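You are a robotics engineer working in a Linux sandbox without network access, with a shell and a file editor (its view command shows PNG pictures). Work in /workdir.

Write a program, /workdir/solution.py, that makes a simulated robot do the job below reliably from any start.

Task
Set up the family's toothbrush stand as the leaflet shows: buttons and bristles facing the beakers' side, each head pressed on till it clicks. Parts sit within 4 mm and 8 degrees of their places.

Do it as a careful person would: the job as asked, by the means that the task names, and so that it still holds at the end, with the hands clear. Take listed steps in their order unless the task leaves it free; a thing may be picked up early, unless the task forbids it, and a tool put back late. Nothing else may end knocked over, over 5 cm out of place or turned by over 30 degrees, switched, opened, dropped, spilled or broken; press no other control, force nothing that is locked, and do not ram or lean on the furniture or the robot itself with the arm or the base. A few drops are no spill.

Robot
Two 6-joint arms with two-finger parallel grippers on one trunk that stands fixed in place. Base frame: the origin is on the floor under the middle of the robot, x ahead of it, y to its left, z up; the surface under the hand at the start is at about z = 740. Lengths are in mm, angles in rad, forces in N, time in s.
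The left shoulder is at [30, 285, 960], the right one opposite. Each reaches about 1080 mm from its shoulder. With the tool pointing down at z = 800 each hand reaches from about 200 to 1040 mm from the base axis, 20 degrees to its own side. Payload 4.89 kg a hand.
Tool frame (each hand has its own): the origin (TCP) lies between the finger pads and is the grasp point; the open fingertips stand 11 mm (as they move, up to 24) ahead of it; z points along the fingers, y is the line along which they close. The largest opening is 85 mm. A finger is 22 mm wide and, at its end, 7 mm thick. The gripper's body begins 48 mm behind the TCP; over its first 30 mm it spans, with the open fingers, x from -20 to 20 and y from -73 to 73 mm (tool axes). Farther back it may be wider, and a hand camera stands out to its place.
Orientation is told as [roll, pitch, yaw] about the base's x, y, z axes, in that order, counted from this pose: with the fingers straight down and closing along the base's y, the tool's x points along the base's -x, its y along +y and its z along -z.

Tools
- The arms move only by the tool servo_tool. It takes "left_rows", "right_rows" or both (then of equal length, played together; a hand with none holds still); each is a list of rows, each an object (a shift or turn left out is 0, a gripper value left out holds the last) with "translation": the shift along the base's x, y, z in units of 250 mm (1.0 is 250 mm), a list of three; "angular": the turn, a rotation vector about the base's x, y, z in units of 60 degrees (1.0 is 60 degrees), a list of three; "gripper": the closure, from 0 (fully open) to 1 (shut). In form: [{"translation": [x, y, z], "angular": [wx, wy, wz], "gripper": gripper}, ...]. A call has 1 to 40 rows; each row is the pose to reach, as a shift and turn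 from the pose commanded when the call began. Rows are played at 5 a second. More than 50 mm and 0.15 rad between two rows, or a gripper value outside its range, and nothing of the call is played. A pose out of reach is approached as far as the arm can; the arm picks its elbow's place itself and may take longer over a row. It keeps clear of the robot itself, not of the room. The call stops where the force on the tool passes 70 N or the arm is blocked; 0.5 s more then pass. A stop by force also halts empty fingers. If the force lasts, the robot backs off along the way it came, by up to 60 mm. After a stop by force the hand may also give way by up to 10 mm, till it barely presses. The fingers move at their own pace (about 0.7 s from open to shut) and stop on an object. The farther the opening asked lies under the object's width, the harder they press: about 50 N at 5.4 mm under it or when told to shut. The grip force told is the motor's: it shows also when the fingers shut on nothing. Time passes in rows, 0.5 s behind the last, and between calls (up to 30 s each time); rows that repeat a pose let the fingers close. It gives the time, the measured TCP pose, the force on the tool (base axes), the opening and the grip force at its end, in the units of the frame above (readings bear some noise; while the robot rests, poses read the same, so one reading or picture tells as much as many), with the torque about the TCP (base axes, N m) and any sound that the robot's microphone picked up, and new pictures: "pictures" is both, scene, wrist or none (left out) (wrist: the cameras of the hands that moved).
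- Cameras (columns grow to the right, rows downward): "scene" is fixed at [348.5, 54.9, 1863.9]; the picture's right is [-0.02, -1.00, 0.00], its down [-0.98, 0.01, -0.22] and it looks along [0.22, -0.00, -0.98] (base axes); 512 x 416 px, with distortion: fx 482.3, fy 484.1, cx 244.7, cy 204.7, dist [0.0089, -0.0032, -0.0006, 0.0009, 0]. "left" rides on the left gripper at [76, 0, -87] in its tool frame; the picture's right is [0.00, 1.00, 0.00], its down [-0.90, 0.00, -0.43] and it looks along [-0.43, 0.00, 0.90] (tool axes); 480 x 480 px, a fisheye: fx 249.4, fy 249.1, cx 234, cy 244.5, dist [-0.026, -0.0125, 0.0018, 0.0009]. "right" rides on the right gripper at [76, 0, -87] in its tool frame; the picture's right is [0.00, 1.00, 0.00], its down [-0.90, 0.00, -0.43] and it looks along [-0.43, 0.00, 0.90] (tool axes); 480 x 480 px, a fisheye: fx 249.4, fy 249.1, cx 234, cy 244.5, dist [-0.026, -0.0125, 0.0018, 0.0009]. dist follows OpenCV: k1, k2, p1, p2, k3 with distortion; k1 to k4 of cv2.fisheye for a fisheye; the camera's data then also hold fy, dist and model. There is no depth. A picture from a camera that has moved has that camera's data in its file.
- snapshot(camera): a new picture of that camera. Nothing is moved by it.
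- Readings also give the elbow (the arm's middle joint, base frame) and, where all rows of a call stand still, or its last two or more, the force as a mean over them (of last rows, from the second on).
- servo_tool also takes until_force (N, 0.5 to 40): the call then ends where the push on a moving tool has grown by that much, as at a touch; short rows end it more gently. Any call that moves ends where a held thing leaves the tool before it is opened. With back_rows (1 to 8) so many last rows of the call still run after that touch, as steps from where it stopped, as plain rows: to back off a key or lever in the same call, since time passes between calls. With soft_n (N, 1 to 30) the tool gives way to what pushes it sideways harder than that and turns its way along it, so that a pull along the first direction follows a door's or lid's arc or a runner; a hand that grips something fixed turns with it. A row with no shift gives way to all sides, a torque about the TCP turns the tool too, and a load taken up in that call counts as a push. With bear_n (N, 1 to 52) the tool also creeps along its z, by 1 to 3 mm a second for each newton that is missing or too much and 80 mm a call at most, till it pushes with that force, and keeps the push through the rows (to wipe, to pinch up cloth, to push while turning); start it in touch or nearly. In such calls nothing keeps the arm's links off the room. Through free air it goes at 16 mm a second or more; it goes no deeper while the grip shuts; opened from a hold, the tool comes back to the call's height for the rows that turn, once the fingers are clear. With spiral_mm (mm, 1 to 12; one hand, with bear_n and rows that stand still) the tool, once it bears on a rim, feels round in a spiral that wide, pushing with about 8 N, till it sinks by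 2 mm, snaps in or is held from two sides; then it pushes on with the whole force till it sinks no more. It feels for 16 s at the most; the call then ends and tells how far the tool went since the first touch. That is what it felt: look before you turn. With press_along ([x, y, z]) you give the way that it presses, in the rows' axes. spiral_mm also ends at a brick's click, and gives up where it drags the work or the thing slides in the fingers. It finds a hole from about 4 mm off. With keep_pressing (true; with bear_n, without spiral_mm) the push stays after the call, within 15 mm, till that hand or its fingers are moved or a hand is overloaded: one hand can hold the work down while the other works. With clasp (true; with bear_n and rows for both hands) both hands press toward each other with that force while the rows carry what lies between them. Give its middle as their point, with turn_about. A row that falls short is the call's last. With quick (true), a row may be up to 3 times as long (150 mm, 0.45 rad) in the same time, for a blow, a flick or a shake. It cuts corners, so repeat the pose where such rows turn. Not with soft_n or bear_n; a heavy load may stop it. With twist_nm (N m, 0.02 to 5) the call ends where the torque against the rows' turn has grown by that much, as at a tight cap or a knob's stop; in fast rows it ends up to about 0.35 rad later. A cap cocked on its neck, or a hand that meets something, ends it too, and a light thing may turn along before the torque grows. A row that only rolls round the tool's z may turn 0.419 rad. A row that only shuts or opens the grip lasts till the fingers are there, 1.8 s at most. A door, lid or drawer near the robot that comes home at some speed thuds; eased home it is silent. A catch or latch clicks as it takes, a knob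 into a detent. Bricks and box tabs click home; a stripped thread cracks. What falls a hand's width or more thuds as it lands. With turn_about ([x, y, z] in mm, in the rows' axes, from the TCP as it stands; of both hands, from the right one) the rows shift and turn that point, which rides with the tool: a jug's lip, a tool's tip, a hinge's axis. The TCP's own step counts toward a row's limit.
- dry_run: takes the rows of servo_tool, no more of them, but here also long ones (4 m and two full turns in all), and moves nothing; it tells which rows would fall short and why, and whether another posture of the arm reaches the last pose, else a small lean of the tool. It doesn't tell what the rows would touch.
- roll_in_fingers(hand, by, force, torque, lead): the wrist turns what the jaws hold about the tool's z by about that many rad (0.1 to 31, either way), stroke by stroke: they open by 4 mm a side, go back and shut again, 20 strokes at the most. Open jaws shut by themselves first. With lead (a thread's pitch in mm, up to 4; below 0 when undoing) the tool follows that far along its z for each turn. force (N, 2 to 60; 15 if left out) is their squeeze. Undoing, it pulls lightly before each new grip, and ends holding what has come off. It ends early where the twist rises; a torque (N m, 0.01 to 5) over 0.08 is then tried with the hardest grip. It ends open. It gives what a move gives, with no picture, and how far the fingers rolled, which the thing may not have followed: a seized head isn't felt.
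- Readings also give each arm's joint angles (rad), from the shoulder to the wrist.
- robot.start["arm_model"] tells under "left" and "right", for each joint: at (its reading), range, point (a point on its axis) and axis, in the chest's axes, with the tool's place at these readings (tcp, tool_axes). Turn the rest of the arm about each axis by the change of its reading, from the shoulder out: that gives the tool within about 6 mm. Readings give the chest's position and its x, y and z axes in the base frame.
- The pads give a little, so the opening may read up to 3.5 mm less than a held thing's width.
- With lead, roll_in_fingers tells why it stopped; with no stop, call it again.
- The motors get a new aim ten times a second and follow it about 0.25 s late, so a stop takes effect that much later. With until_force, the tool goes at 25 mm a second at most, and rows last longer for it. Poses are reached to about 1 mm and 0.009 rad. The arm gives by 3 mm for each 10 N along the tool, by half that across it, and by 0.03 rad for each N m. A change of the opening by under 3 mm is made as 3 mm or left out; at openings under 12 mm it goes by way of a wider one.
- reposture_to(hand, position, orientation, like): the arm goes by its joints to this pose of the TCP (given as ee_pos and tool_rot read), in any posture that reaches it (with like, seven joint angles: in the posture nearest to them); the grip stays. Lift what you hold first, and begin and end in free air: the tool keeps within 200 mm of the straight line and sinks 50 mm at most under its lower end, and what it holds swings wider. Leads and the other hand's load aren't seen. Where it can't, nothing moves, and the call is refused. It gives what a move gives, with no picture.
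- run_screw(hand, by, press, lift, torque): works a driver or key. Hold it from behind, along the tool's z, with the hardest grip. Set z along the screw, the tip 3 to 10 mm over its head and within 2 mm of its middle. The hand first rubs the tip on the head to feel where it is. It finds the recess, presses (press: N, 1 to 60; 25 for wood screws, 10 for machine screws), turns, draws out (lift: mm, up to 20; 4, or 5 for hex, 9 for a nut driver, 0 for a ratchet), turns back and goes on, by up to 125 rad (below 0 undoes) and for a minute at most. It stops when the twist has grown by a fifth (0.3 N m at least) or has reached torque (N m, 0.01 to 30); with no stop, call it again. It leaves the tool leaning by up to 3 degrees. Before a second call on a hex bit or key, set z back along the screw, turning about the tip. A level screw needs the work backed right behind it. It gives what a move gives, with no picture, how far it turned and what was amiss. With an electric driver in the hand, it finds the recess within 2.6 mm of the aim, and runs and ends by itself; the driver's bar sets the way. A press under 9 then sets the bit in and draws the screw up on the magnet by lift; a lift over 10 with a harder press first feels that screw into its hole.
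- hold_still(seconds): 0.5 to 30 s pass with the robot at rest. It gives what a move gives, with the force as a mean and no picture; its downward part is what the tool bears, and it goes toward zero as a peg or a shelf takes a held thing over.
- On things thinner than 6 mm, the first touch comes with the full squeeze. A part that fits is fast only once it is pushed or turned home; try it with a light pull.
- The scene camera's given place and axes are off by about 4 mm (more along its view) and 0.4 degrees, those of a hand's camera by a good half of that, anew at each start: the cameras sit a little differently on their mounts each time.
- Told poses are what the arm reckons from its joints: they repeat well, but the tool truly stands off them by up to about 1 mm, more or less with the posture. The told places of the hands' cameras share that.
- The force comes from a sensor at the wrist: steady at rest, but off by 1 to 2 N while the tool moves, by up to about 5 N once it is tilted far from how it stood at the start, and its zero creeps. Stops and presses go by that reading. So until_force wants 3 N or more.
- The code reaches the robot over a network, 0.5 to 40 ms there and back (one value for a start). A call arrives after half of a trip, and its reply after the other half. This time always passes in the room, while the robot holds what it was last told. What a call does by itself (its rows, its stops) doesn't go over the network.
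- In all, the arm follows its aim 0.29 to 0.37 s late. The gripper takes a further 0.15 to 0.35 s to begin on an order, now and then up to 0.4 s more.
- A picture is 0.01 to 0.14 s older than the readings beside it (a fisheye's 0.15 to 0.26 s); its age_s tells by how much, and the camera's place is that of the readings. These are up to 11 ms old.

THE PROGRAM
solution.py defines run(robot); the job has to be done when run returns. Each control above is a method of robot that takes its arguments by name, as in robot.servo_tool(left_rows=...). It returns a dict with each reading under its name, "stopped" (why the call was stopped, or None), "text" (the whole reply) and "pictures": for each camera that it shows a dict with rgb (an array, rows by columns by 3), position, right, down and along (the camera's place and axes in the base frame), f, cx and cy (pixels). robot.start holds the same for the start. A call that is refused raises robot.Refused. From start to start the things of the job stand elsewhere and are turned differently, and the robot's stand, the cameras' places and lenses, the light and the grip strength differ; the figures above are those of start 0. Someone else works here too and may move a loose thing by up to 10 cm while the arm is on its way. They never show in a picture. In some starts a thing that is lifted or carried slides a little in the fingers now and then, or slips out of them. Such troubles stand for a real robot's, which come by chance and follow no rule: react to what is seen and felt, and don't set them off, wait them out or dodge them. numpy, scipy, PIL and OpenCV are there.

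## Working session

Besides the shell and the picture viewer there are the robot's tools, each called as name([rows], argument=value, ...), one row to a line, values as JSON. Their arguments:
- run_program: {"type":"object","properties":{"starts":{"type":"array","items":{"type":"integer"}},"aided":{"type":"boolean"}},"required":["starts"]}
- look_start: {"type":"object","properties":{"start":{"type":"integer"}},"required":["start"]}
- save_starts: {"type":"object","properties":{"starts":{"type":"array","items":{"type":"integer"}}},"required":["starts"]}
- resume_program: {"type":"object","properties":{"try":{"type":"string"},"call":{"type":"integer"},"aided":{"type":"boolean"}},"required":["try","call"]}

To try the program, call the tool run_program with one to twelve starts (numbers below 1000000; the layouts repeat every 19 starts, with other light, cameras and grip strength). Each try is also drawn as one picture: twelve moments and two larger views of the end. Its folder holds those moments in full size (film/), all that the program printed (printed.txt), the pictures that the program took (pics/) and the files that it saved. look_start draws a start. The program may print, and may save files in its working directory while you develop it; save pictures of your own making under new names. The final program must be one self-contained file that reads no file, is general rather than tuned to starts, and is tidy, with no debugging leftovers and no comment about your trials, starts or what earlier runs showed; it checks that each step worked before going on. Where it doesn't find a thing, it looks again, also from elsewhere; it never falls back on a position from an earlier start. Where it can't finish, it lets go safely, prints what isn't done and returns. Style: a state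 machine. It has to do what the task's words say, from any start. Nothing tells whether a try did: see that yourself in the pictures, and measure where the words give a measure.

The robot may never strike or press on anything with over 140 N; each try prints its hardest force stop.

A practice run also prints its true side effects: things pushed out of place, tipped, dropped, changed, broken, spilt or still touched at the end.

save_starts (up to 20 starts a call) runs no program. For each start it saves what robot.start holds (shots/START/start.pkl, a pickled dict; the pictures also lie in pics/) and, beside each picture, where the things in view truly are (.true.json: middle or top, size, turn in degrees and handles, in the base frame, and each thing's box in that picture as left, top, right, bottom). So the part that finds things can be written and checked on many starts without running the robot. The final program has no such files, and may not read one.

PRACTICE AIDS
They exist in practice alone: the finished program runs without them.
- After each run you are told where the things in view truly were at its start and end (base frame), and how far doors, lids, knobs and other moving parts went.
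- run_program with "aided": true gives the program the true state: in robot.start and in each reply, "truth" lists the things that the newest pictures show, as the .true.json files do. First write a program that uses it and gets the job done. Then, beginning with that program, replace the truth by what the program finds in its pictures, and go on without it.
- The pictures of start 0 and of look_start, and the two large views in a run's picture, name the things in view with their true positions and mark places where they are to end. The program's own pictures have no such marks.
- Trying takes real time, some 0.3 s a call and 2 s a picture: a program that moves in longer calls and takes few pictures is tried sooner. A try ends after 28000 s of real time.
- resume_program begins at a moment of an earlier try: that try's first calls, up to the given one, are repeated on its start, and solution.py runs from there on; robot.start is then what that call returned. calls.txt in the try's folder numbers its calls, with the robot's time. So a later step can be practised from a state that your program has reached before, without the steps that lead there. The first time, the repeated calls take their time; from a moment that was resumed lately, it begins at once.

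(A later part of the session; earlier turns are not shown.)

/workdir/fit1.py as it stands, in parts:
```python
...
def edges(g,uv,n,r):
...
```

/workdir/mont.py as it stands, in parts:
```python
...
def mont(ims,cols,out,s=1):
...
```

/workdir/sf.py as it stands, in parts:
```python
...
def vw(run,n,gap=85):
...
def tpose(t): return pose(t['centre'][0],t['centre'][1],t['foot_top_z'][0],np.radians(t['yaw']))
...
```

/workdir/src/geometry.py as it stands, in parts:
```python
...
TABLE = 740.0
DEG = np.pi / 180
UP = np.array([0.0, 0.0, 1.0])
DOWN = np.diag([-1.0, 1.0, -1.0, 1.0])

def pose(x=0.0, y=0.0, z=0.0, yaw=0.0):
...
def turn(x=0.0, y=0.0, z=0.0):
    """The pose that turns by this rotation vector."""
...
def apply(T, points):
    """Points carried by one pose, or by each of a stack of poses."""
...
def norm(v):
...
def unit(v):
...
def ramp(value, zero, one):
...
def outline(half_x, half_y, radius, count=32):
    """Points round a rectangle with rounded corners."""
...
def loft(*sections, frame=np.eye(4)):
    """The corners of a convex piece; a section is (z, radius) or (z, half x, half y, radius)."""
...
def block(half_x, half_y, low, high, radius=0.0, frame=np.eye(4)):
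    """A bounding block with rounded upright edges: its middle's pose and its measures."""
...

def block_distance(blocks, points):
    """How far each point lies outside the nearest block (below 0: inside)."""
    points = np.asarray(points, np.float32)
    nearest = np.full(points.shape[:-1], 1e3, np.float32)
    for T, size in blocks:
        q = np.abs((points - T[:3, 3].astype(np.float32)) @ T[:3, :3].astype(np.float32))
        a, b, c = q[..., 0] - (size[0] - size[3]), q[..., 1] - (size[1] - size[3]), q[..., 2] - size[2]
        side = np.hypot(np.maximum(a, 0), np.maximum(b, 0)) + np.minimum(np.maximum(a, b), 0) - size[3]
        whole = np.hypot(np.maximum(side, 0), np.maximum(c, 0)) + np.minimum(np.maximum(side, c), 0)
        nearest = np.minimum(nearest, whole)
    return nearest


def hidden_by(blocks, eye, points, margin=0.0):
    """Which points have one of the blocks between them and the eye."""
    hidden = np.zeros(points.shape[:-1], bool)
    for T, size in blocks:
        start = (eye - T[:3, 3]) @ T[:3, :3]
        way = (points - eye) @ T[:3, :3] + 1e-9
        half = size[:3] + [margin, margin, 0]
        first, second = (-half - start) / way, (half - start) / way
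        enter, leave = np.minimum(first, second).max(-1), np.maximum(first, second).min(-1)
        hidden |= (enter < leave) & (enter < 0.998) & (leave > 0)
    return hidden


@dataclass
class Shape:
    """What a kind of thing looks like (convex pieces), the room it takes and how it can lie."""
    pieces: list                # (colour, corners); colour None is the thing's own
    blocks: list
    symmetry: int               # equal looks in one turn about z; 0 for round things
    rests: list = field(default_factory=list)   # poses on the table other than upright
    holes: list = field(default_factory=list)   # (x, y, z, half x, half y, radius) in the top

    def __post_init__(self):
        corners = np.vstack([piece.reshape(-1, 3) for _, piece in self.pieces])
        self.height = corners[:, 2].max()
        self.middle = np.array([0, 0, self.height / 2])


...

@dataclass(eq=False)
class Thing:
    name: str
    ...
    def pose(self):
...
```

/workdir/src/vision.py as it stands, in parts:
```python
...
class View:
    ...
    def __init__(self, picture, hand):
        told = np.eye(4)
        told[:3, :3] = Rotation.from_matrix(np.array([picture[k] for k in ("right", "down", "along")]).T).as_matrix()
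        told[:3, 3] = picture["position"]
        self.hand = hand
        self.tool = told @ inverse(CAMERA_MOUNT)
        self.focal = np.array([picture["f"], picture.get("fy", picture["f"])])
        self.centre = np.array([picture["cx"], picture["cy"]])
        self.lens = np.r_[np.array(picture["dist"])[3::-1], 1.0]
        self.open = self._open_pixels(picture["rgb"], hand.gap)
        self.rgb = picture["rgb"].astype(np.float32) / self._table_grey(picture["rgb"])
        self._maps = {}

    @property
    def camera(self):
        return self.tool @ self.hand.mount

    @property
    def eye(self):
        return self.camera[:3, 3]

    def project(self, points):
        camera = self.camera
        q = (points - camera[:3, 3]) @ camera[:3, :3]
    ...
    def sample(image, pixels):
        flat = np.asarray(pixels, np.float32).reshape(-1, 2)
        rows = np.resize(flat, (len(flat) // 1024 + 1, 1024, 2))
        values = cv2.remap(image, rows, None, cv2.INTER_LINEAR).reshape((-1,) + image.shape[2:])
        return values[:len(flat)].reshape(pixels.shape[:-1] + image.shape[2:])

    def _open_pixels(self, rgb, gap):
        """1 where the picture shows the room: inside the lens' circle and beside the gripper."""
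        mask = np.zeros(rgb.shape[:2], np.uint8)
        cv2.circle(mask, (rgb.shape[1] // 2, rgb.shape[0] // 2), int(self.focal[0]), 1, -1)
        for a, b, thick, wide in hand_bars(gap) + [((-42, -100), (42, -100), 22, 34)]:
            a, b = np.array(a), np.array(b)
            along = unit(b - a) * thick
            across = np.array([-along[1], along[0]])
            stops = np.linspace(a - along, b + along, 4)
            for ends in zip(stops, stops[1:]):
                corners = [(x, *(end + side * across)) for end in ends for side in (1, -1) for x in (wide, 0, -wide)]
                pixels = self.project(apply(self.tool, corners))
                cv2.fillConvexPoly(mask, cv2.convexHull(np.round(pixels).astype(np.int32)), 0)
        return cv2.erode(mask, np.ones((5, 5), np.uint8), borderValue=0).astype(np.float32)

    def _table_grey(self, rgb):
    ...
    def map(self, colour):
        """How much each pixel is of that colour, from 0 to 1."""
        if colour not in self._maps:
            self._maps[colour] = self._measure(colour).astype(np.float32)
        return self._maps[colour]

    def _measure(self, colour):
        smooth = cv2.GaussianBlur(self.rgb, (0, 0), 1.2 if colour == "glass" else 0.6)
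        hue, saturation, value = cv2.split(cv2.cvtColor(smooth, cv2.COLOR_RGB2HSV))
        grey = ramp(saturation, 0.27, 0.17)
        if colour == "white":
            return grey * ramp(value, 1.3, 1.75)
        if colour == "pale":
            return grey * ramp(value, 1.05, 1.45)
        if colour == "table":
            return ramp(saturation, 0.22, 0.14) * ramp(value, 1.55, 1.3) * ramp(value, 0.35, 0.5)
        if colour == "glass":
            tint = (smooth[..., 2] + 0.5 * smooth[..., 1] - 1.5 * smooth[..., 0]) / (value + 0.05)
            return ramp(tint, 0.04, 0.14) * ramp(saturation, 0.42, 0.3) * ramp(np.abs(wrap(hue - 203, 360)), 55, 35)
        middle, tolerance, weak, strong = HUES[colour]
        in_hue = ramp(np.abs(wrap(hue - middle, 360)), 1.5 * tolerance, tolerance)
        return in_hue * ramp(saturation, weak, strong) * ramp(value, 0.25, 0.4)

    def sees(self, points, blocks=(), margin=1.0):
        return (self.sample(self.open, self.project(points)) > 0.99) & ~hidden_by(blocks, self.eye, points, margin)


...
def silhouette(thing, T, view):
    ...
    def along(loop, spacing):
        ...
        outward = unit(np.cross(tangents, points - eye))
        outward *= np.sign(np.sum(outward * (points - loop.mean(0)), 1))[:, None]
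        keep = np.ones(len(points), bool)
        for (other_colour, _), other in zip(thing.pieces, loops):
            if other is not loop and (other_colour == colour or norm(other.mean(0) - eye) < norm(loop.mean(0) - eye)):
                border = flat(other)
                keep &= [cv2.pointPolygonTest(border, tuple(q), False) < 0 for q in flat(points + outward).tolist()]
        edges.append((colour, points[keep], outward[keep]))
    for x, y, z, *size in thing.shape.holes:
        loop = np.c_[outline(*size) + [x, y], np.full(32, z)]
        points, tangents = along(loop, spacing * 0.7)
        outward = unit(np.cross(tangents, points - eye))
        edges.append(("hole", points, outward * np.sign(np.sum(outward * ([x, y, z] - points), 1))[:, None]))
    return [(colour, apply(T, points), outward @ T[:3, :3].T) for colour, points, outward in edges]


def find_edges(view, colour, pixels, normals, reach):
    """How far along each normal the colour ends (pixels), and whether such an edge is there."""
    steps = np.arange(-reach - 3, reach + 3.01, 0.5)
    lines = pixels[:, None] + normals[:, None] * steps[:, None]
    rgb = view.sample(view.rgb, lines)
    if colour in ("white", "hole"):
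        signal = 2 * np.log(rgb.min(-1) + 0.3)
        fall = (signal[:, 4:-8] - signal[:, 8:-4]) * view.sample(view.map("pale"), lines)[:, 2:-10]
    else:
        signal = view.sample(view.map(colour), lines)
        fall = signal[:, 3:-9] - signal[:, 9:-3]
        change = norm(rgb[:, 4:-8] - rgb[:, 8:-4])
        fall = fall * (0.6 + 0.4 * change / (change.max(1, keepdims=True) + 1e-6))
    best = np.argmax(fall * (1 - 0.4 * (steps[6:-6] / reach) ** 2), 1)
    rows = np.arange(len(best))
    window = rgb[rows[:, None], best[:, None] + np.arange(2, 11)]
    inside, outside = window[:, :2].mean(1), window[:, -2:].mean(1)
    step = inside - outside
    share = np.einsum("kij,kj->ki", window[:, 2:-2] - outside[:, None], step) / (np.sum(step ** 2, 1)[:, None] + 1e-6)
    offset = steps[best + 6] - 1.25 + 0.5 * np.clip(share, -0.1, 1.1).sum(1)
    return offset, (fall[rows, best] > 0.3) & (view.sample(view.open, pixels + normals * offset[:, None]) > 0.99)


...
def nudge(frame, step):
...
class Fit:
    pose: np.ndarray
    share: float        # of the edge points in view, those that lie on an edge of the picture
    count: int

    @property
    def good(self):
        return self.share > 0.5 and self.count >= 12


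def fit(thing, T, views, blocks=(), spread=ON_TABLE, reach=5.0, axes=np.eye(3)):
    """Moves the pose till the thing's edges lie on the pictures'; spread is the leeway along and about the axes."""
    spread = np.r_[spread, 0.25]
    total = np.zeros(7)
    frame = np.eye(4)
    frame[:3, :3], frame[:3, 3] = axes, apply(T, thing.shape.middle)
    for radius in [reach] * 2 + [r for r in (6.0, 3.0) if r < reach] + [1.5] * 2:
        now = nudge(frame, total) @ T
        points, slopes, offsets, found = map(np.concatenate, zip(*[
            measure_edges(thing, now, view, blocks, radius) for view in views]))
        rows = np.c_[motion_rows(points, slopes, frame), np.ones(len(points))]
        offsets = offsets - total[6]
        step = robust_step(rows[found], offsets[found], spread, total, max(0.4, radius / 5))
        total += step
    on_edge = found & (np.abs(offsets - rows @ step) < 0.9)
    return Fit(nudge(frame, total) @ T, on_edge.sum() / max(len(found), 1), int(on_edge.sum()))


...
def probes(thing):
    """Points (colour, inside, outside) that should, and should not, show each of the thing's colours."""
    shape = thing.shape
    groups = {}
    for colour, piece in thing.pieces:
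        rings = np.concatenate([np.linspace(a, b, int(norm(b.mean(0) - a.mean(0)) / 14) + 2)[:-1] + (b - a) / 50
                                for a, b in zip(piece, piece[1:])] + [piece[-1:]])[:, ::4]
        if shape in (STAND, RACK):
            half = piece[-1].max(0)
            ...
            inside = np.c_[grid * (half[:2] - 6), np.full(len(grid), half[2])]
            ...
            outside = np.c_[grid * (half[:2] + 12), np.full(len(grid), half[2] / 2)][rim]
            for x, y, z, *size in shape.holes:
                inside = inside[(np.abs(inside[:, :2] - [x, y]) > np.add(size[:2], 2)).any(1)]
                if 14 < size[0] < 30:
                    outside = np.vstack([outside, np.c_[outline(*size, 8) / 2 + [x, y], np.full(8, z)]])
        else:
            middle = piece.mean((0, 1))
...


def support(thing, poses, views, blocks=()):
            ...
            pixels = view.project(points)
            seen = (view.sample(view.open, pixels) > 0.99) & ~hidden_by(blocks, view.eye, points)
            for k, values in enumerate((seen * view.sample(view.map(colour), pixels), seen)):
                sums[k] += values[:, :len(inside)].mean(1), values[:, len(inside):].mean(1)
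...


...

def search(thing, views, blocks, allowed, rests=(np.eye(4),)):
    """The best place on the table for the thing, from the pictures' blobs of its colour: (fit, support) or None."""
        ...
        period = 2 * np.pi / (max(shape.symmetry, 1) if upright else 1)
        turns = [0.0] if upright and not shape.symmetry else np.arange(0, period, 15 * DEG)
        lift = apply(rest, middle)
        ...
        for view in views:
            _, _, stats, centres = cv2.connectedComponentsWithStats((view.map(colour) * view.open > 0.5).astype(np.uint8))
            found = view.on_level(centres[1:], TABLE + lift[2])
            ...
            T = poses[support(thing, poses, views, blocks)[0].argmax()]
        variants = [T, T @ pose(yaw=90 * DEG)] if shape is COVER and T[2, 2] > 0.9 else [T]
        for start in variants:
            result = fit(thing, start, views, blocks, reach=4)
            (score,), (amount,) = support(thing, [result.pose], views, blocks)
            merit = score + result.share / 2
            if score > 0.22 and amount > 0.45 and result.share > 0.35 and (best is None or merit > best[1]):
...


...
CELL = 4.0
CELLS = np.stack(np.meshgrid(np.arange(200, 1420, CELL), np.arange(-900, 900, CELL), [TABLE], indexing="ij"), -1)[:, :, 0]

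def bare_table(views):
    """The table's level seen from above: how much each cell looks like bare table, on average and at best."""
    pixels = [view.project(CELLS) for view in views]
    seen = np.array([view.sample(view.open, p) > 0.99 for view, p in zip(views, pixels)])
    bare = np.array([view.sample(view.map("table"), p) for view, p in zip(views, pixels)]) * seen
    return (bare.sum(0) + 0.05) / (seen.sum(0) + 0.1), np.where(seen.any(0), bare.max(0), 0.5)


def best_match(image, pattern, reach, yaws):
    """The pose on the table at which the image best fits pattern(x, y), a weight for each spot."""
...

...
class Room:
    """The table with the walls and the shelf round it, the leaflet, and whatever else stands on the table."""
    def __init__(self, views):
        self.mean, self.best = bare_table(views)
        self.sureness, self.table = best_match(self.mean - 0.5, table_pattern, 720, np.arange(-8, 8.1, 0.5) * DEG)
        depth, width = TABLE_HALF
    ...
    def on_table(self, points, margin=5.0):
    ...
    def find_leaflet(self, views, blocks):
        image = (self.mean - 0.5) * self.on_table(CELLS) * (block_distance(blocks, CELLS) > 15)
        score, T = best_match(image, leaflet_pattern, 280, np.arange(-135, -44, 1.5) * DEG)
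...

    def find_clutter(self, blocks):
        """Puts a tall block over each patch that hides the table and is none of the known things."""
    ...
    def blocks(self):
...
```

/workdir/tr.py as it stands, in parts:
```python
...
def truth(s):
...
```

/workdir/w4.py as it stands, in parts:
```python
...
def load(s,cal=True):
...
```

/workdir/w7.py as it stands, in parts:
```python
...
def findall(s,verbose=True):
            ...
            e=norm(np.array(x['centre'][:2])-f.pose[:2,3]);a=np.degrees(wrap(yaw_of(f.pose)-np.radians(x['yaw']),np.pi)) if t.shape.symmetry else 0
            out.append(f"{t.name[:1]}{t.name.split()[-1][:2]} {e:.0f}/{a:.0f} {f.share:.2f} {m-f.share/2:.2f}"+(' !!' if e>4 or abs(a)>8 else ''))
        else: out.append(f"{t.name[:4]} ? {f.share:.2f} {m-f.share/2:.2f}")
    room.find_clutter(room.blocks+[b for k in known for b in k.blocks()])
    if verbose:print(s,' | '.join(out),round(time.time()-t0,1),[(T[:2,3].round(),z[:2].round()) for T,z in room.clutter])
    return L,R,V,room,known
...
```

View /workdir/v/a.png

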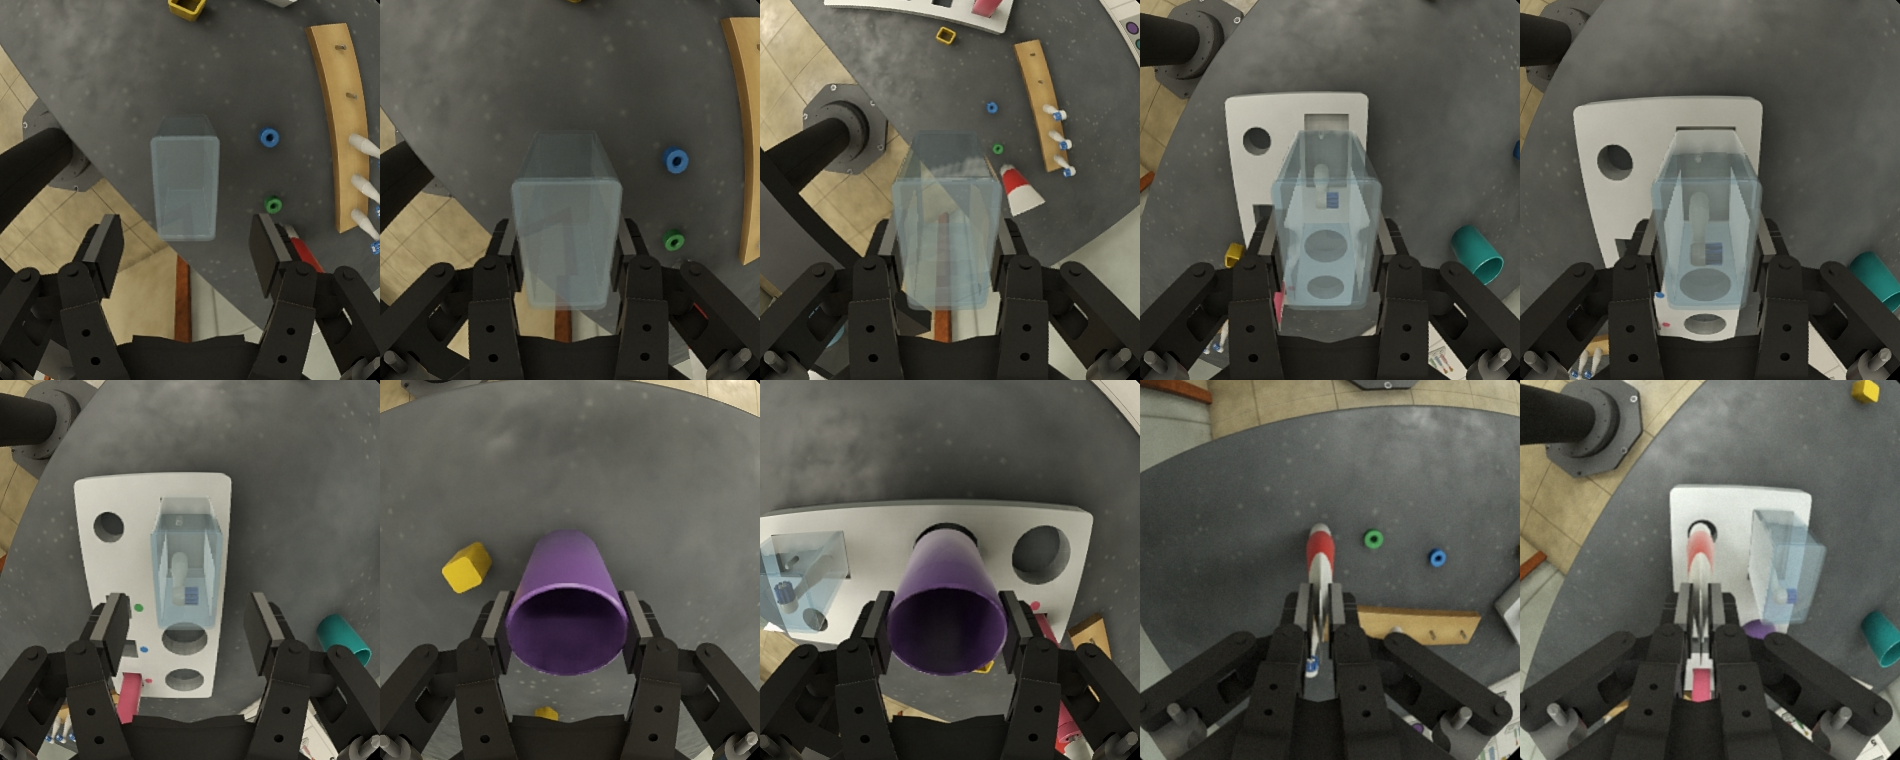

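```bash
cd /workdir
python - <<'EOF'
s=open('src/geometry.py').read()
a=s.index('def block_distance');b=s.index('@dataclass(eq=False)\nclass Thing')
new='''def block_distance(blocks, points):
    """How far each point lies outside the nearest block (below 0: inside); only counts up to FAR."""
    points = np.asarray(points, np.float32)
    nearest = np.full(points.shape[:-1], FAR, np.float32)
    if not points.size:
        return nearest
    low, high = points.reshape(-1, 3).min(0), points.reshape(-1, 3).max(0)
    for T, size in blocks:
        middle, half = T[:3, 3], np.abs(T[:3, :3]) @ size[:3]
        if (np.maximum(low - middle, middle - high) - half).max() > FAR:
            continue
        x, y, z, radius = size.tolist()
        q = np.abs((points - middle.astype(np.float32)) @ T[:3, :3].astype(np.float32))
        a, b, c = q[..., 0] - (x - radius), q[..., 1] - (y - radius), q[..., 2] - z
        side = np.sqrt(np.maximum(a, 0) ** 2 + np.maximum(b, 0) ** 2) + np.minimum(np.maximum(a, b), 0) - radius
        whole = np.sqrt(np.maximum(side, 0) ** 2 + np.maximum(c, 0) ** 2) + np.minimum(np.maximum(side, c), 0)
        nearest = np.minimum(nearest, whole)
    return nearest


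def hidden_by(blocks, eye, points, margin=0.0):
    """Which points have one of the blocks between them and the eye."""
    hidden = np.zeros(points.shape[:-1], bool)
    if not len(blocks) or not points.size:
        return hidden
    sight = points.reshape(-1, 3).mean(0) - eye
    spread = norm(points - eye - sight).max()
    middles = np.array([T[:3, 3] for T, _ in blocks]) - eye
    aside = norm(middles - np.clip(middles @ sight / (sight @ sight), 0, 1)[:, None] * sight)
    near = aside < spread + margin + norm(np.array([size[:3] for _, size in blocks]))
    for T, size in itertools.compress(blocks, near):
        start = (eye - T[:3, 3]) @ T[:3, :3]
        way = (points - eye) @ T[:3, :3] + 1e-9
        half = size[:3] + [margin, margin, 0]
        first, second = (-half - start) / way, (half - start) / way
        enter, leave = np.minimum(first, second).max(-1), np.maximum(first, second).min(-1)
        hidden |= (enter < leave) & (enter < 0.998) & (leave > 0)
    return hidden


@dataclass(eq=False)
class Shape:
    """What a kind of thing looks like (convex pieces), the room it takes and how it can lie."""
    pieces: list                # (colour, corners); colour None is the thing's own
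    blocks: list
    symmetry: int               # equal looks in one turn about z; 0 for round things
    rests: list = field(default_factory=list)   # poses on the table other than upright
    marks: list = field(default_factory=list)   # flat patches: (colour, frame, (half x, half y, radius))

    def __post_init__(self):
        self.corners = np.vstack([piece.reshape(-1, 3) for _, piece in self.pieces])
        self.height = self.corners[:, 2].max()
        self.middle = np.array([0, 0, self.height / 2])


HANDLE_LENGTH, HANDLE_SHOULDER = 159.0, 130.0
RING_HEIGHT, HEAD_LENGTH, COVER_HEIGHT = 9.0, 69.0, 27.5
STAND_TOP, HOLE_FLOOR, RECESS_FLOOR, PEG_FOOT, PEG_TOP = 30.0, 8.0, 23.0, 28.0, 41.0
SOCKETS = {"pink": (-105.0, 38.0), "blue": (-45.0, 38.0), "green": (15.0, 38.0)}
BEAKER_HOLES = {"purple": (-103.0, -30.0), "teal": (-28.0, -30.0)}
TUBE_HOLE, RECESS = (100.0, 38.0), (88.0, -30.0)
PEGS = [(70.0, -25.0), (106.0, -25.0)]
RACK_TOP, RACK_PEGS = 14.0, [-92.0, -46.0, 0.0, 46.0, 92.0]
FRONT = turn(x=90 * DEG)                        # its z points to the front
FACE = pose(z=62) @ FRONT                       # a head's round face
LEAFLET_FACE = turn(x=-28 * DEG)
TABLE_HALF = np.array([350.0, 675.0])
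WALL_GAP, SHELF_DEPTH, SHELF_HEIGHT = 100.0, 340.0, 680.0


def lying(height, roll=0.0, pitch=90 * DEG):
    return pose(z=height) @ turn(y=pitch) @ pose(yaw=roll)


def hole(x, y, *size):
    return "hole", pose(x, y, STAND_TOP), size


STAND = Shape(
    [("white", loft((0, 145, 68, 6), (STAND_TOP, 145, 68, 6)))], [block(145, 68, 0, STAND_TOP, 6)], 1,
    marks=[hole(x, y, 14.5, 12.5, 0.5) for x, y in SOCKETS.values()] + [hole(x, 17, 5, 5, 5) for x, _ in SOCKETS.values()]
    + [hole(x, y, 25.5, 25.5, 25.5) for x, y in BEAKER_HOLES.values()]
    + [hole(*TUBE_HOLE, 14.5, 14.5, 14.5), hole(*RECESS, 38, 21, 0.5)])
RACK = Shape([("wood", loft((0, 115, 18, 1), (RACK_TOP, 115, 18, 1)))], [block(115, 18, 0, RACK_TOP)], 2)
HANDLE = Shape(
    [(None, loft((0, 12, 10, 6.5), (3, 14, 12, 8), (102, 14, 12, 8), (HANDLE_SHOULDER, 9, 9, 9)))],
    [block(14, 12, 0, 112, 8), block(12, 11, 112, HANDLE_SHOULDER, 9), block(3, 3, HANDLE_SHOULDER, HANDLE_LENGTH, 3)],
    1, [lying(height, k * 90 * DEG) for k, height in enumerate((14, 12, 14, 12))],
    [("button", pose(0, -12.5, 88.5) @ FRONT, (5.5, 6, 5.5)), ("button", pose(0, -12.2, 62) @ FRONT, (1.9, 11, 0.1))])
RING = Shape([(None, loft((0, 8.3), (RING_HEIGHT, 8.3)))], [block(8.3, 8.3, 0, RING_HEIGHT, 8.3)], 0, [lying(8.3)])
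HEAD = Shape(
    [("pale", loft((0, 6.6), (23, 6.6), (34, 4.8))), ("pale", loft((34, 4.8), (56, 3.8))),
     ("pale", loft((-3.6, 7), (3.9, 7), frame=FACE)), ("bristle", loft((3.9, 6.1), (12.3, 6.1), frame=FACE))],
    [block(6.6, 6.6, 0, 30, 6.6), block(5, 5, 30, 56, 5), block(7, 7, -4, 12.5, 7, FACE)],
    1, [lying(7, k * 90 * DEG) for k in (0, 1, 2)])
COVER = Shape([("yellow", loft((0, 10.6, 12, 4.5), (COVER_HEIGHT, 10.6, 12, 4.5)))],
              [block(10.6, 12, 0, COVER_HEIGHT, 4)], 2, [lying(10.6), lying(12, 90 * DEG)])
HOOD = Shape([("glass", loft((0, 37, 20, 2), (78, 37, 20, 2)))], [block(37, 20, 0, 78, 2)], 2,
             [lying(37), lying(20, 90 * DEG)], [("glass", pose(z=78), (37, 20, 2))])
BEAKER = Shape([(None, loft((0, 23.2), (79.5, 27)))], [block(25, 25, 0, 40, 25), block(27, 27, 40, 80, 27)], 0,
               [lying(23, pitch=87 * DEG)])
TUBE = Shape(
    [("red", loft((29, 15.3), (83, 19.7, 9, 9))), ("pale", loft((83, 19.7, 9, 9), (132, 24.4, 1.4, 1.4))),
     ("pale", loft((0, 13.6), (27, 13.6)))],
    [block(14, 14, 0, 26, 14), block(19, 16, 26, 78, 14), block(23, 10, 78, 110, 6), block(24.5, 5, 110, 132, 2)],
    2, [lying(16, 90 * DEG, 96 * DEG)])
LEAFLET = Shape([("white", loft((0, 211, 0.5, 0.5), (301, 211, 0.5, 0.5), frame=LEAFLET_FACE))],
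                [block(212, 110, -20, 302, 0, LEAFLET_FACE @ pose(y=109))], 1)


'''
s=s[:a]+new+s[b:]
s=s.replace("DEG = np.pi / 180\n","DEG = np.pi / 180\nFAR = 120.0\n")
open('src/geometry.py','w').write(s)

s=open('src/vision.py').read()
s=s.replace('''        self.rgb = picture["rgb"].astype(np.float32) / self._table_grey(picture["rgb"])
''','''        self.rgb = np.ascontiguousarray(picture["rgb"])
        self.grey = self._table_grey(self.rgb)
''')
s=s.replace('''        return values[:len(flat)].reshape(pixels.shape[:-1] + image.shape[2:])
''','''        return values[:len(flat)].reshape(pixels.shape[:-1] + image.shape[2:])

    def shows(self, colour, pixels):
        return self.sample(self.map(colour), pixels) / np.float32(255)

    def is_open(self, pixels):
        return self.sample(self.open, pixels) == 255
''')
s=s.replace('"""1 where the picture shows','"""255 where the picture shows').replace("int(self.focal[0]), 1, -1)","int(self.focal[0]), 255, -1)").replace("borderValue=0).astype(np.float32)","borderValue=0)")
s=s.replace("of that colour, from 0 to 1.","of that colour, from 0 to 255.").replace("self._maps[colour] = self._measure(colour).astype(np.float32)","self._maps[colour] = (255 * self._measure(colour)).astype(np.uint8)")
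s=s.replace("smooth = cv2.GaussianBlur(self.rgb, (0, 0)","smooth = cv2.GaussianBlur(self.rgb / self.grey, (0, 0)")
s=s.replace("return (self.sample(self.open, self.project(points)) > 0.99) & ~hidden_by","return self.is_open(self.project(points)) & ~hidden_by")
s=s.replace("ramp(value, 0.25, 0.4)","ramp(value, 0.15, 0.3)")
a=s.index("    for x, y, z, *size in thing.shape.holes:\n        loop");b=s.index("    return [(colour, apply(T, points), outward @")
s=s[:a]+'''    for colour, frame, size in thing.shape.marks:
        if unit(eye - frame[:3, 3]) @ frame[:3, 2] > 0.25:
            points, tangents = along(apply(frame, np.c_[outline(*size), np.zeros(32)]), spacing * 0.7)
            outward = unit(np.cross(tangents, points - eye))
            outward *= np.sign(np.sum(outward * (points - frame[:3, 3]), 1))[:, None]
            edges.append((colour, points, -outward if colour == "hole" else outward))
'''+s[b:]
a=s.index("    rgb = view.sample(view.rgb, lines)");b=s.index("    best = np.argmax(fall")
s=s[:a]+'''    rgb = view.sample(view.rgb, lines) / view.grey
    if colour in ("white", "hole", "button"):
        signal = 2 * np.log(rgb.min(-1) + 0.3)
        fall = signal[:, 4:-8] - signal[:, 8:-4]
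        if colour != "button":
            fall *= view.shows("pale", lines)[:, 2:-10]
    else:
        signal = rgb @ [-12, 4, 8] if colour == "glass" else view.shows(colour, lines)
        fall = signal[:, 3:-9] - signal[:, 9:-3]
        change = norm(rgb[:, 4:-8] - rgb[:, 8:-4])
        fall = fall * (0.6 + 0.4 * change / (change.max(1, keepdims=True) + 1e-6))
'''+s[b:]
s=s.replace("(view.sample(view.open, pixels + normals * offset[:, None]) > 0.99)","view.is_open(pixels + normals * offset[:, None])")
s=s.replace("reach=5.0, axes=np.eye(3)):","reach=5.0, frame=None):").replace("spread is the leeway along and about the axes.","spread is the leeway along and about the frame's axes.")
s=s.replace('''    frame = np.eye(4)
    frame[:3, :3], frame[:3, 3] = axes, apply(T, thing.shape.middle)
''','''    frame = pose(*apply(T, thing.shape.middle)) if frame is None else frame
''')
s=s.replace('''            for x, y, z, *size in shape.holes:
                inside = inside[(np.abs(inside[:, :2] - [x, y]) > np.add(size[:2], 2)).any(1)]
                if 14 < size[0] < 30:
                    outside = np.vstack([outside, np.c_[outline(*size, 8) / 2 + [x, y], np.full(8, z)]])
''','''            for _, frame, size in shape.marks:
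                inside = inside[(np.abs(inside[:, :2] - frame[:2, 3]) > np.add(size[:2], 2)).any(1)]
                if 14 < size[0] < 30:
                    outside = np.vstack([outside, apply(frame, np.c_[outline(*size, 8) / 2, np.zeros(8)])])
''')
s=s.replace("seen = (view.sample(view.open, pixels) > 0.99) & ~hidden_by","seen = view.is_open(pixels) & ~hidden_by").replace("seen * view.sample(view.map(colour), pixels)","seen * view.shows(colour, pixels)")
s=s.replace("(view.map(colour) * view.open > 0.5).astype(np.uint8)","(view.map(colour) & view.open) >> 7")
s=s.replace("[view.sample(view.open, p) > 0.99 for","[view.is_open(p) for").replace('[view.sample(view.map("table"), p) for','[view.shows("table", p) for')
s=s.replace('''def search(thing,''','''def face_forward(thing, T, views, blocks):
    """Turns a handle or a head about its axis till its button or its bristles lie where the pictures show them."""
    poses = np.array([T @ pose(yaw=a) for a in np.arange(0, 360, 5) * DEG])
    if thing.shape is HEAD:
        colour, spots = "bristle", [apply(FACE, [x, y, z]) for x, y in outline(4, 4, 4, 4) for z in (6, 10)]
    else:
        colour, spots = "own", [apply(frame, [0, y * size[1], 0]) for _, frame, size in HANDLE.marks for y in (-0.6, 0, 0.6)]
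    points = apply(poses, spots)
    votes = np.zeros(len(poses))
    for view in views:
        facing = -np.sum(unit(view.eye - points[:, 0]) * poses[:, :3, 1], 1)
        weights = view.sees(points, blocks) * (200 / norm(view.eye - points)) ** 2
        if colour == "bristle":
            votes += (weights * view.shows(colour, view.project(points))).mean(1)
        else:
            rgb = view.sample(view.rgb, view.project(points)) / view.grey
            whiteness = ramp(rgb.min(-1), 0.9, 1.8) * ramp(rgb.min(-1) / (rgb.max(-1) + 1e-3), 0.5, 0.8)
            votes += (weights * (whiteness - 0.15)).mean(1) * ramp(facing, 0.15, 0.5)
    votes = sum(np.roll(votes, k) * (4 - abs(k)) for k in range(-3, 4))
    return poses[votes.argmax()]


def search(thing,''')
s=s.replace('''        turns = [0.0] if upright and not shape.symmetry else''','''        turns = [0.0] if upright and shape in (RING, BEAKER, HANDLE) else''')
s=s.replace('''        variants = [T, T @ pose(yaw=90 * DEG)] if shape is COVER and T[2, 2] > 0.9 else [T]
''','''        variants = [T]
        if shape is COVER and T[2, 2] > 0.9:
            variants = [T @ pose(yaw=a * DEG) for a in (0, 45, 90, 135)]
        if shape is HANDLE and T[2, 2] > 0.9:
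            variants = [face_forward(thing, fit(thing, T, views, blocks, reach=4).pose, views, blocks)]
''')
open('src/vision.py','w').write(s)
EOF
sed -i 's/np.radians(x\[.yaw.\]),np.pi))/np.radians(x["yaw"]),2*np.pi\/t.shape.symmetry))/' w7.py
sed -i "s/^    if verbose:print(s,' | '.join(out)/    if verbose:print(s,' | '.join(o for o in out if verbose>1 or '!!' in o or 'NONE' in o or 'to ' in o or 'hho' in o)/" w7.py
(python w7.py 0 1 2 3 4 5 6 7 8 9 > v/o1.txt 2>&1 & python w7.py 10 11 12 13 14 15 16 17 18 > v/o2.txt 2>&1; wait); cat v/o1.txt v/o2.txt | sed 's/array//g'
```

```text
0 pto 0/0 0.96 0.56 | bto 0/3 0.92 0.58 | gto 1/-2 0.93 0.58 | hho 0/0 0.77 0.68 | cco 0/-78 0.90 0.75 !! 5.1 [(([522., 532.]), ([148.,  82.])), (([1014.,  647.]), ([128.,  43.]))]
1 pto 0/2 0.96 0.57 | bto 1/1 0.92 0.58 | gto 1/5 0.93 0.59 | hho 1/0 0.81 0.69 | cco 0/88 0.93 0.79 !! 4.8 [(([ 990., -618.]), ([ 54., 118.])), (([1005.,  522.]), ([87., 42.]))]
2 pto 1/3 0.98 0.60 | bto 1/-1 0.93 0.58 | gto 1/-0 0.90 0.60 | hho 1/-0 0.77 0.68 4.5 [(([1002., -572.]), ([ 48., 106.])), (([995., 561.]), ([78., 41.]))]
3 pto 1/2 0.90 0.49 | bto 0/-4 0.87 0.60 | gto 1/3 0.90 0.52 | hho 1/0 0.78 0.71 | cco 0/-81 0.88 0.83 !! 4.7 [(([1104., -446.]), ([ 38., 100.])), (([1125.,  598.]), ([128.,  41.]))]
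4 pto 1/-0 0.91 0.60 | bto 1/0 0.88 0.60 | gto 1/1 0.88 0.56 | hho 0/-1 0.67 0.58 5.6 []
5 pto 0/2 0.93 0.52 | bto 1/1 0.95 0.63 | gto 1/1 0.96 0.65 | hho 1/0 0.74 0.64 | cco 1/87 0.97 0.77 !! 5.1 [(([524., 574.]), ([231.,  84.])), (([1017.,  693.]), ([122.,  42.]))]
6 pto 0/1 0.95 0.52 | bto 1/2 0.93 0.52 | gto 1/1 0.90 0.57 | hho 0/-0 0.78 0.68 5.2 [(([1049.,  562.]), ([83., 42.])), (([1107.,  649.]), ([72., 40.]))]
7 pto 1/1 0.92 0.53 | bto 1/5 0.95 0.62 | gto 1/2 0.94 0.63 | hho 1/0 0.83 0.68 | cco 1/87 0.91 0.78 !! 5.3 []
8 pto 3/179 0.81 0.55 !! | bto 1/3 0.93 0.58 | gto 1/2 0.92 0.57 | hho 0/0 0.74 0.61 5.4 [(([1124.,  650.]), ([128.,  46.]))]
9 pto 1/1 0.82 0.43 | bto 1/-0 0.92 0.60 | gto 0/2 0.92 0.54 | hho 0/0 0.71 0.74 | cco 0/-87 0.97 0.72 !! 5.0 []
10 pto 1/2 0.95 0.60 | bto 0/4 0.91 0.60 | gto 1/2 0.93 0.61 | hho 1/0 0.83 0.71 4.9 [(([512., 570.]), ([187.,  72.])), (([1023.,  647.]), ([131.,  47.]))]
11 pto 1/3 0.91 0.57 | bto 1/-3 0.93 0.60 | gto 0/4 0.93 0.60 | hho 1/-0 0.81 0.75 5.1 [(([967., 749.]), ([132.,  42.]))]
12 pto 1/2 0.79 0.45 | bto 1/4 0.95 0.61 | gto 1/4 0.96 0.62 | hho 0/0 0.83 0.73 4.5 [(([970., 602.]), ([127.,  45.]))]
13 pto 1/-1 0.96 0.57 | bto 0/-1 0.93 0.57 | gto 1/-0 0.94 0.56 | hho 1/-0 0.73 0.64 5.4 [(([1124.,  593.]), ([133.,  43.])), (([1138., -540.]), ([36., 66.]))]
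14 pto 1/1 0.96 0.53 | bto 1/-2 0.88 0.61 | gto 0/0 0.86 0.59 | hho 0/0 0.72 0.66 5.6 [(([1018.,  645.]), ([134.,  46.]))]
15 pto 1/1 0.78 0.38 | bto 1/1 0.94 0.57 | gto 1/0 0.91 0.56 | hho 1/4 0.68 0.46 | cco 0/84 0.90 0.73 !! 4.8 []
16 pto 1/2 0.93 0.54 | bto 1/3 0.95 0.60 | gto 1/1 0.93 0.52 | hho 1/-0 0.77 0.60 | cco 1/86 0.90 0.85 !! | cco 1/84 0.96 0.67 !! 5.5 [(([1128.,  595.]), ([129.,  43.])), (([1134., -516.]), ([28., 70.]))]
17 pto 1/0 0.97 0.57 | bto 1/-3 0.93 0.61 | gto 0/-2 0.93 0.62 | hho 0/-0 0.83 0.60 6.5 [(([468., 502.]), ([207.,  80.])), (([966., 597.]), ([129.,  42.]))]
18 pto 1/2 0.93 0.51 | bto 1/4 0.94 0.63 | gto 1/3 0.92 0.68 | hho 2/-5 0.54 0.65 | cco 1/-89 0.94 0.79 !! | cco 1/-87 0.95 0.71 !! 5.6 [(([1067.,  698.]), ([136.,  46.]))]
```

```bash
cd /workdir && cat > w8.py <<'EOF'
from w4 import *
ims=[]
for s in (0,4,7,9,15,17):
    L,R,V,st=load(s)
    ch=[]
    for z in (15,65,115):
        C=CELLS+[0,0,z];px=[v.project(C) for v in V]
        seen=np.array([v.is_open(p) for v,p in zip(V,px)]);b=np.array([v.shows('table',p) for v,p in zip(V,px)])*seen
        ch.append((b.sum(0)+.05)/(seen.sum(0)+.1))
    m=np.max(ch,0)
    im=np.dstack([m,m,np.where(m<.4,1,m)])
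    ims.append((im[::-1,::-1]*255).astype(np.uint8))
    if s in (4,15): ims2=globals().setdefault('ims2',[]);ims2+=[v.raw[150:455,15:465] for v in V if v.file.endswith(('003_left.png',))]
mont(ims+ims2,4,'v/a.png',1)
EOF
python w8.py
```

```text
(no output)
```

View /workdir/v/a.png

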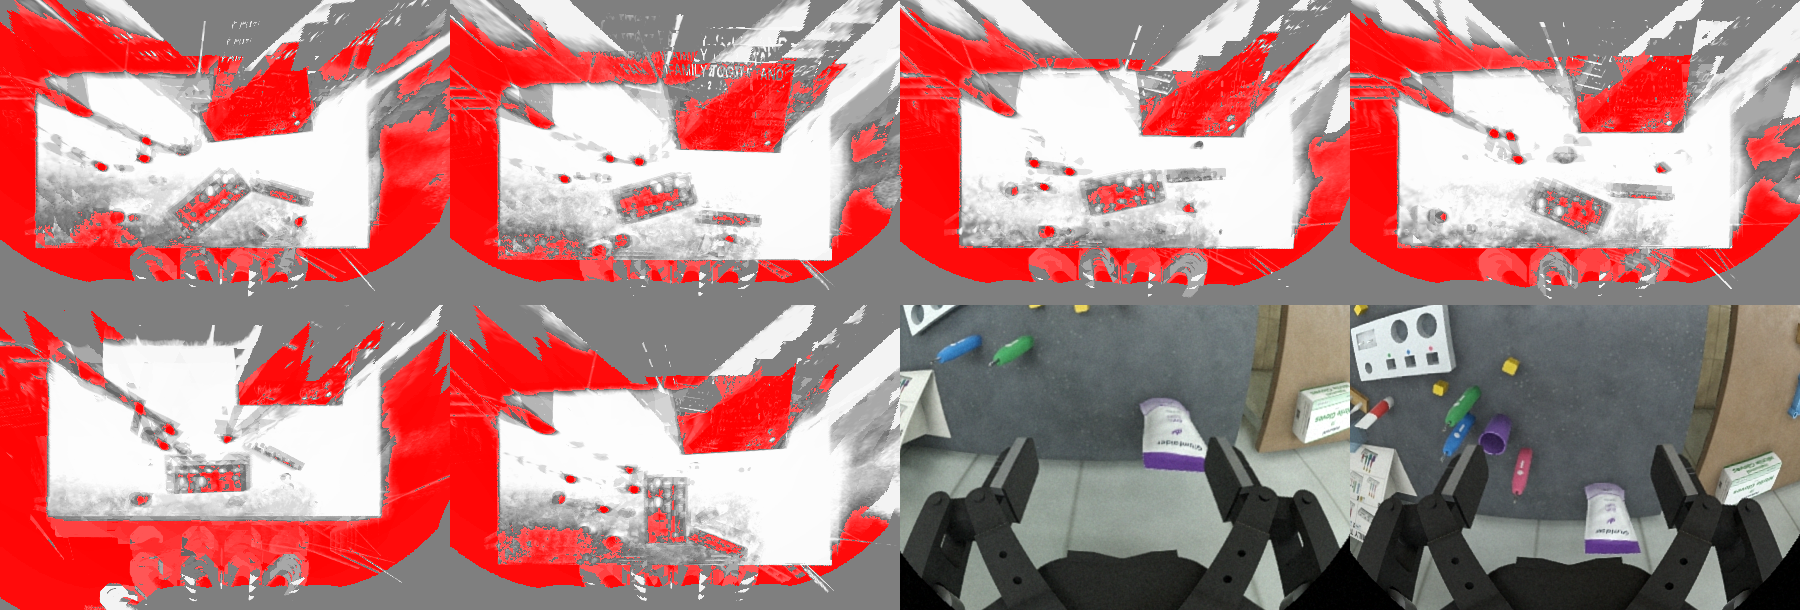

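```bash
cd /workdir && python - <<'EOF'
s=open('src/vision.py').read()
a=s.index("def bare_table");b=s.index("def best_match")
s=s[:a]+'''def from_above(views, colour, height=0.0, blocks=()):
    """A level over the table: how much each cell is of the colour, on average over the views that see it."""
    cells = CELLS + UP * height
    seen = np.array([view.sees(cells, blocks) for view in views])
    shown = np.array([view.shows(colour, view.project(cells)) for view in views]) * seen
    return (shown.sum(0) + 0.05) / (seen.sum(0) + 0.1)


'''+s[b:]
s=s.replace("self.mean, self.best = bare_table(views)","self.bare = from_above(views, \"table\") - 0.5").replace("best_match(self.mean - 0.5,","best_match(self.bare,").replace("(self.mean - 0.5) *","self.bare *")
a=s.index("    def find_clutter");b=s.index("    @property\n    def blocks(self):\n        return self.clutter")
s=s[:a]+'''    def find_clutter(self, views, blocks):
        """Puts a tall block over each coloured patch on the table that is none of the known things."""
        coloured = from_above(views, "any", 12, self.blocks) > 0.55
        patches = coloured & self.on_table(CELLS, 30) & (block_distance(blocks, CELLS) > 25)
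        count, labels = cv2.connectedComponents(cv2.dilate(patches.astype(np.uint8), np.ones((5, 5), np.uint8)))
        for label in range(1, count):
            cells = CELLS[(labels == label) & patches]
            if len(cells) * CELL ** 2 > 500:
                (x, y), size, angle = cv2.minAreaRect(cells[:, :2].astype(np.float32))
                self.clutter.append(block(*(np.array(size) / 2 + 25), 0, 200, 15, pose(x, y, TABLE, angle * DEG)))

'''+s[b:]
s=s.replace('''        if colour == "table":
''','''        if colour == "any":
            return ramp(saturation, 0.1, 0.2)
        if colour == "table":
''')
s=s.replace('''    count: int

''','''    count: int
    closeness: float = 0.0      # like share, but each point counts by how near it lies

''',1)
s=s.replace('''    on_edge = found & (np.abs(offsets - rows @ step) < 0.9)
    return Fit(nudge(frame, total) @ T, on_edge.sum() / max(len(found), 1), int(on_edge.sum()))
''','''    misses = np.where(found, np.abs(offsets - rows @ step), np.inf)
    on_edge, expected = int(np.sum(misses < 0.9)), max(len(found), 1)
    return Fit(nudge(frame, total) @ T, on_edge / expected, on_edge, np.sum(1 / (1 + (misses / 0.5) ** 2)) / expected)
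''')
s=s.replace("merit = score + result.share / 2","merit = score / 3 + result.closeness")
open('src/vision.py','w').write(s)
EOF
sed -i 's/room.find_clutter(room.blocks/room.find_clutter(V,room.blocks/; s/{m-f.share\/2:.2f}/{3*(m-f.closeness):.2f}/g; s/ or .to . in o or .hho. in o//' w7.py
(python w7.py 0 1 2 3 4 5 6 7 8 9 > v/o1.txt 2>&1 & python w7.py 10 11 12 13 14 15 16 17 18 > v/o2.txt 2>&1; wait); cat v/o1.txt v/o2.txt | sed 's/array//g'
python - <<'EOF'
from w4 import *
L,R,V,st=load(8)
t=[t for t in truth(8) if 'pink tooth' in t['name']][0];print(t)
c=np.array(t['centre'])
ims=[]
for v in V:
    q=np.clip(v.project(c),45,435).astype(int);ims.append(v.raw[q[1]-45:q[1]+45,q[0]-45:q[0]+45])
mont(ims,10,'v/a.png',2)
EOF
```

```text
0  6.0 [(([536., 491.]), ([39., 38.])), (([809., 375.]), ([45., 37.])), (([863., 224.]), ([43., 46.]))]
1  5.6 []
2  5.1 [(([882., 378.]), ([41., 55.]))]
3  5.3 [(([951., 364.]), ([42., 36.])), (([1033.,  365.]), ([68., 43.]))]
4  6.3 []
5  5.9 [(([533., 476.]), ([39., 37.]))]
6 pto 0/-179 0.95 0.52 !! 5.9 [(([846., 388.]), ([49., 34.])), (([964., 433.]), ([59., 35.])), (([996., 194.]), ([91., 55.]))]
7  5.8 [(([666., 520.]), ([41., 39.])), (([794., 415.]), ([48., 43.]))]
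8 pto 3/179 0.81 0.55 !! 5.8 [(([737., 472.]), ([37., 40.])), (([827., 477.]), ([42., 62.])), (([910., 589.]), ([56., 55.]))]
9  5.4 [(([552., 606.]), ([43., 49.])), (([918., 366.]), ([62., 45.]))]
10  5.7 [(([498., 554.]), ([53., 33.])), (([662., 563.]), ([46., 50.])), (([775., 535.]), ([76., 36.])), (([796., 455.]), ([47., 40.]))]
11  5.9 [(([647., 619.]), ([43., 63.]))]
12  5.0 [(([636., 484.]), ([41., 41.]))]
13  6.1 [(([657., 484.]), ([41., 48.])), (([732., 349.]), ([40., 36.]))]
14  6.4 [(([532., 542.]), ([43., 37.])), (([848., 397.]), ([68., 41.]))]
15  5.4 [(([1017.,  395.]), ([192.,  94.]))]
16  5.8 [(([770., 417.]), ([40., 42.])), (([851., 487.]), ([43., 33.])), (([982., 470.]), ([71., 52.]))]
17  6.6 [(([657., 535.]), ([47., 45.]))]
18  5.9 [(([766., 400.]), ([51., 36.])), (([906., 391.]), ([61., 52.])), (([974., 573.]), ([105.,  49.]))]
{'name': 'pink toothbrush handle', 'centre': [790.0, 457.0, 819.0], 'size': [28.0, 24.0, 159.0], 'yaw': -111.0, 'tilt': 0, 'foot_top_z': [740.0, 899.0], 'box': [460, 260, 498, 306]}
```

View /workdir/v/a.png

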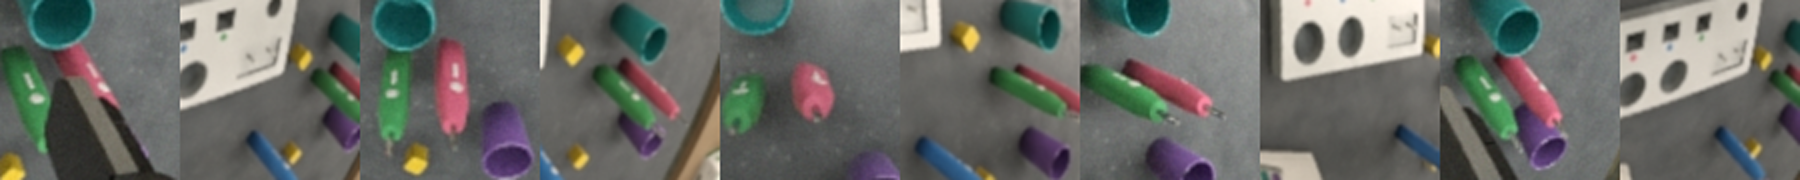

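```bash
cd /workdir && cat > w8.py <<'EOF'
from w4 import *
from sf import tpose
for s in (0,4,6,7,8,9,15,17):
    L,R,V,st=load(s);room=Room(V)
    def vals(P):
        o=[]
        for v in V:
            px=v.project(P);ok=v.is_open(px)
            if ok.mean()>.6:o.append((v.sample(v.rgb,px)/v.grey)[ok])
        return o
    g=np.array([[x,y,0] for x in range(-330,-230,10) for y in range(300,600,10)],float)
    p=np.array([[190-15,440+y,z] for y in range(-30,31,6) for z in range(40,120,8)],float)
    t=[t for t in truth(s) if 'pink tooth' in t['name']][0]
    b=apply(tpose(t),[[0,-12.5,88.5]]);n=apply(tpose(t),[[0,-12.5,40]])
    print(s,'glare',np.round([np.median(x.min(1)) for x in vals(apply(room.table,g))],1),'pouch',np.round([np.median(x.min(1)) for x in vals(apply(room.table,p))],1),'button',[x[0].round(1).tolist() for x in vals(b)][:1],np.round([x[0].min() for x in vals(b)],1),np.round(vals(n)[0][0],1))
EOF
python w8.py | sed 's/0000[0-9]*//g; s/9999[0-9]*/9/g'
```

```text
0 glare [1.5 1.4 1.5 1.4 1.6] pouch [1.7 1.9 1.4 1.8 2.1] button [[2.7, 2.4, 2.5]] [2.4 2.2 1.5 1.7 1.9 2.4] [2.3 1.2 1.5]
4 glare [1.4 1.4 1.4 1.3 1.5] pouch [0.9 1.7 0.8 1.4 1.6] button [[2.2, 2.0, 1.89]] [1.9 1.8 1.6 1.4 0.9 1.6 1.9] [1.9 0.9 1.1]
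6 glare [1.5 1.2 1.3 1.4 1.5 1.5] pouch [2.1 1.4 1.8 1.9 1.9] button [[2.4, 2.0, 2.0]] [2.  1.6 1.9 1.2 1.9 1.7] [2.  0.8 1.1]
7 glare [1.4 1.3 1.4 1.2 1.3 1.3] pouch [1.9 1.3 1.8 0.8 1.6 1.6 1.9] button [[2.0, 1.79, 1.7]] [1.7 1.7 1.7 1.3 1.6 1.8 1.8] [1.6 0.7 0.9]
8 glare [1.2 1.1 1.3 1.4 1.5 1.3] pouch [2.  1.8 1.4 1.8 1.9 1.9] button [[2.2, 1.89, 1.89]] [1.9 1.9 1.3 1.8 1.1 1.1 1.9] [1.7 0.8 1. ]
9 glare [1.3 1.3 1.4 1.2 1.2 1.4] pouch [1.5 1.8 1.1 1.6 1.7 2. ] button [[2.0, 1.7, 1.7]] [1.7 1.8 1.4 1.7 1.6 2. ] [1.7 0.8 1. ]
15 glare [1.1 1.1 1.1 1.3 1.3 1.4 1.2] pouch [1.4 1.9 1.9 1.8] button [[2.2, 1.79, 1.89]] [1.8 1.8 1.9 1.8 1.6 2.1 1.8] [0.9 0.8 1.1]
17 glare [1.5 1.5 1.5 1.5 1.5] pouch [1.6 2.2 1.3 1.9 2. ] button [[2.5, 2.29, 2.29]] [2.3 2.  1.9 2.1 1.8 2.  2.1] [2.1 0.9 1.1]
```

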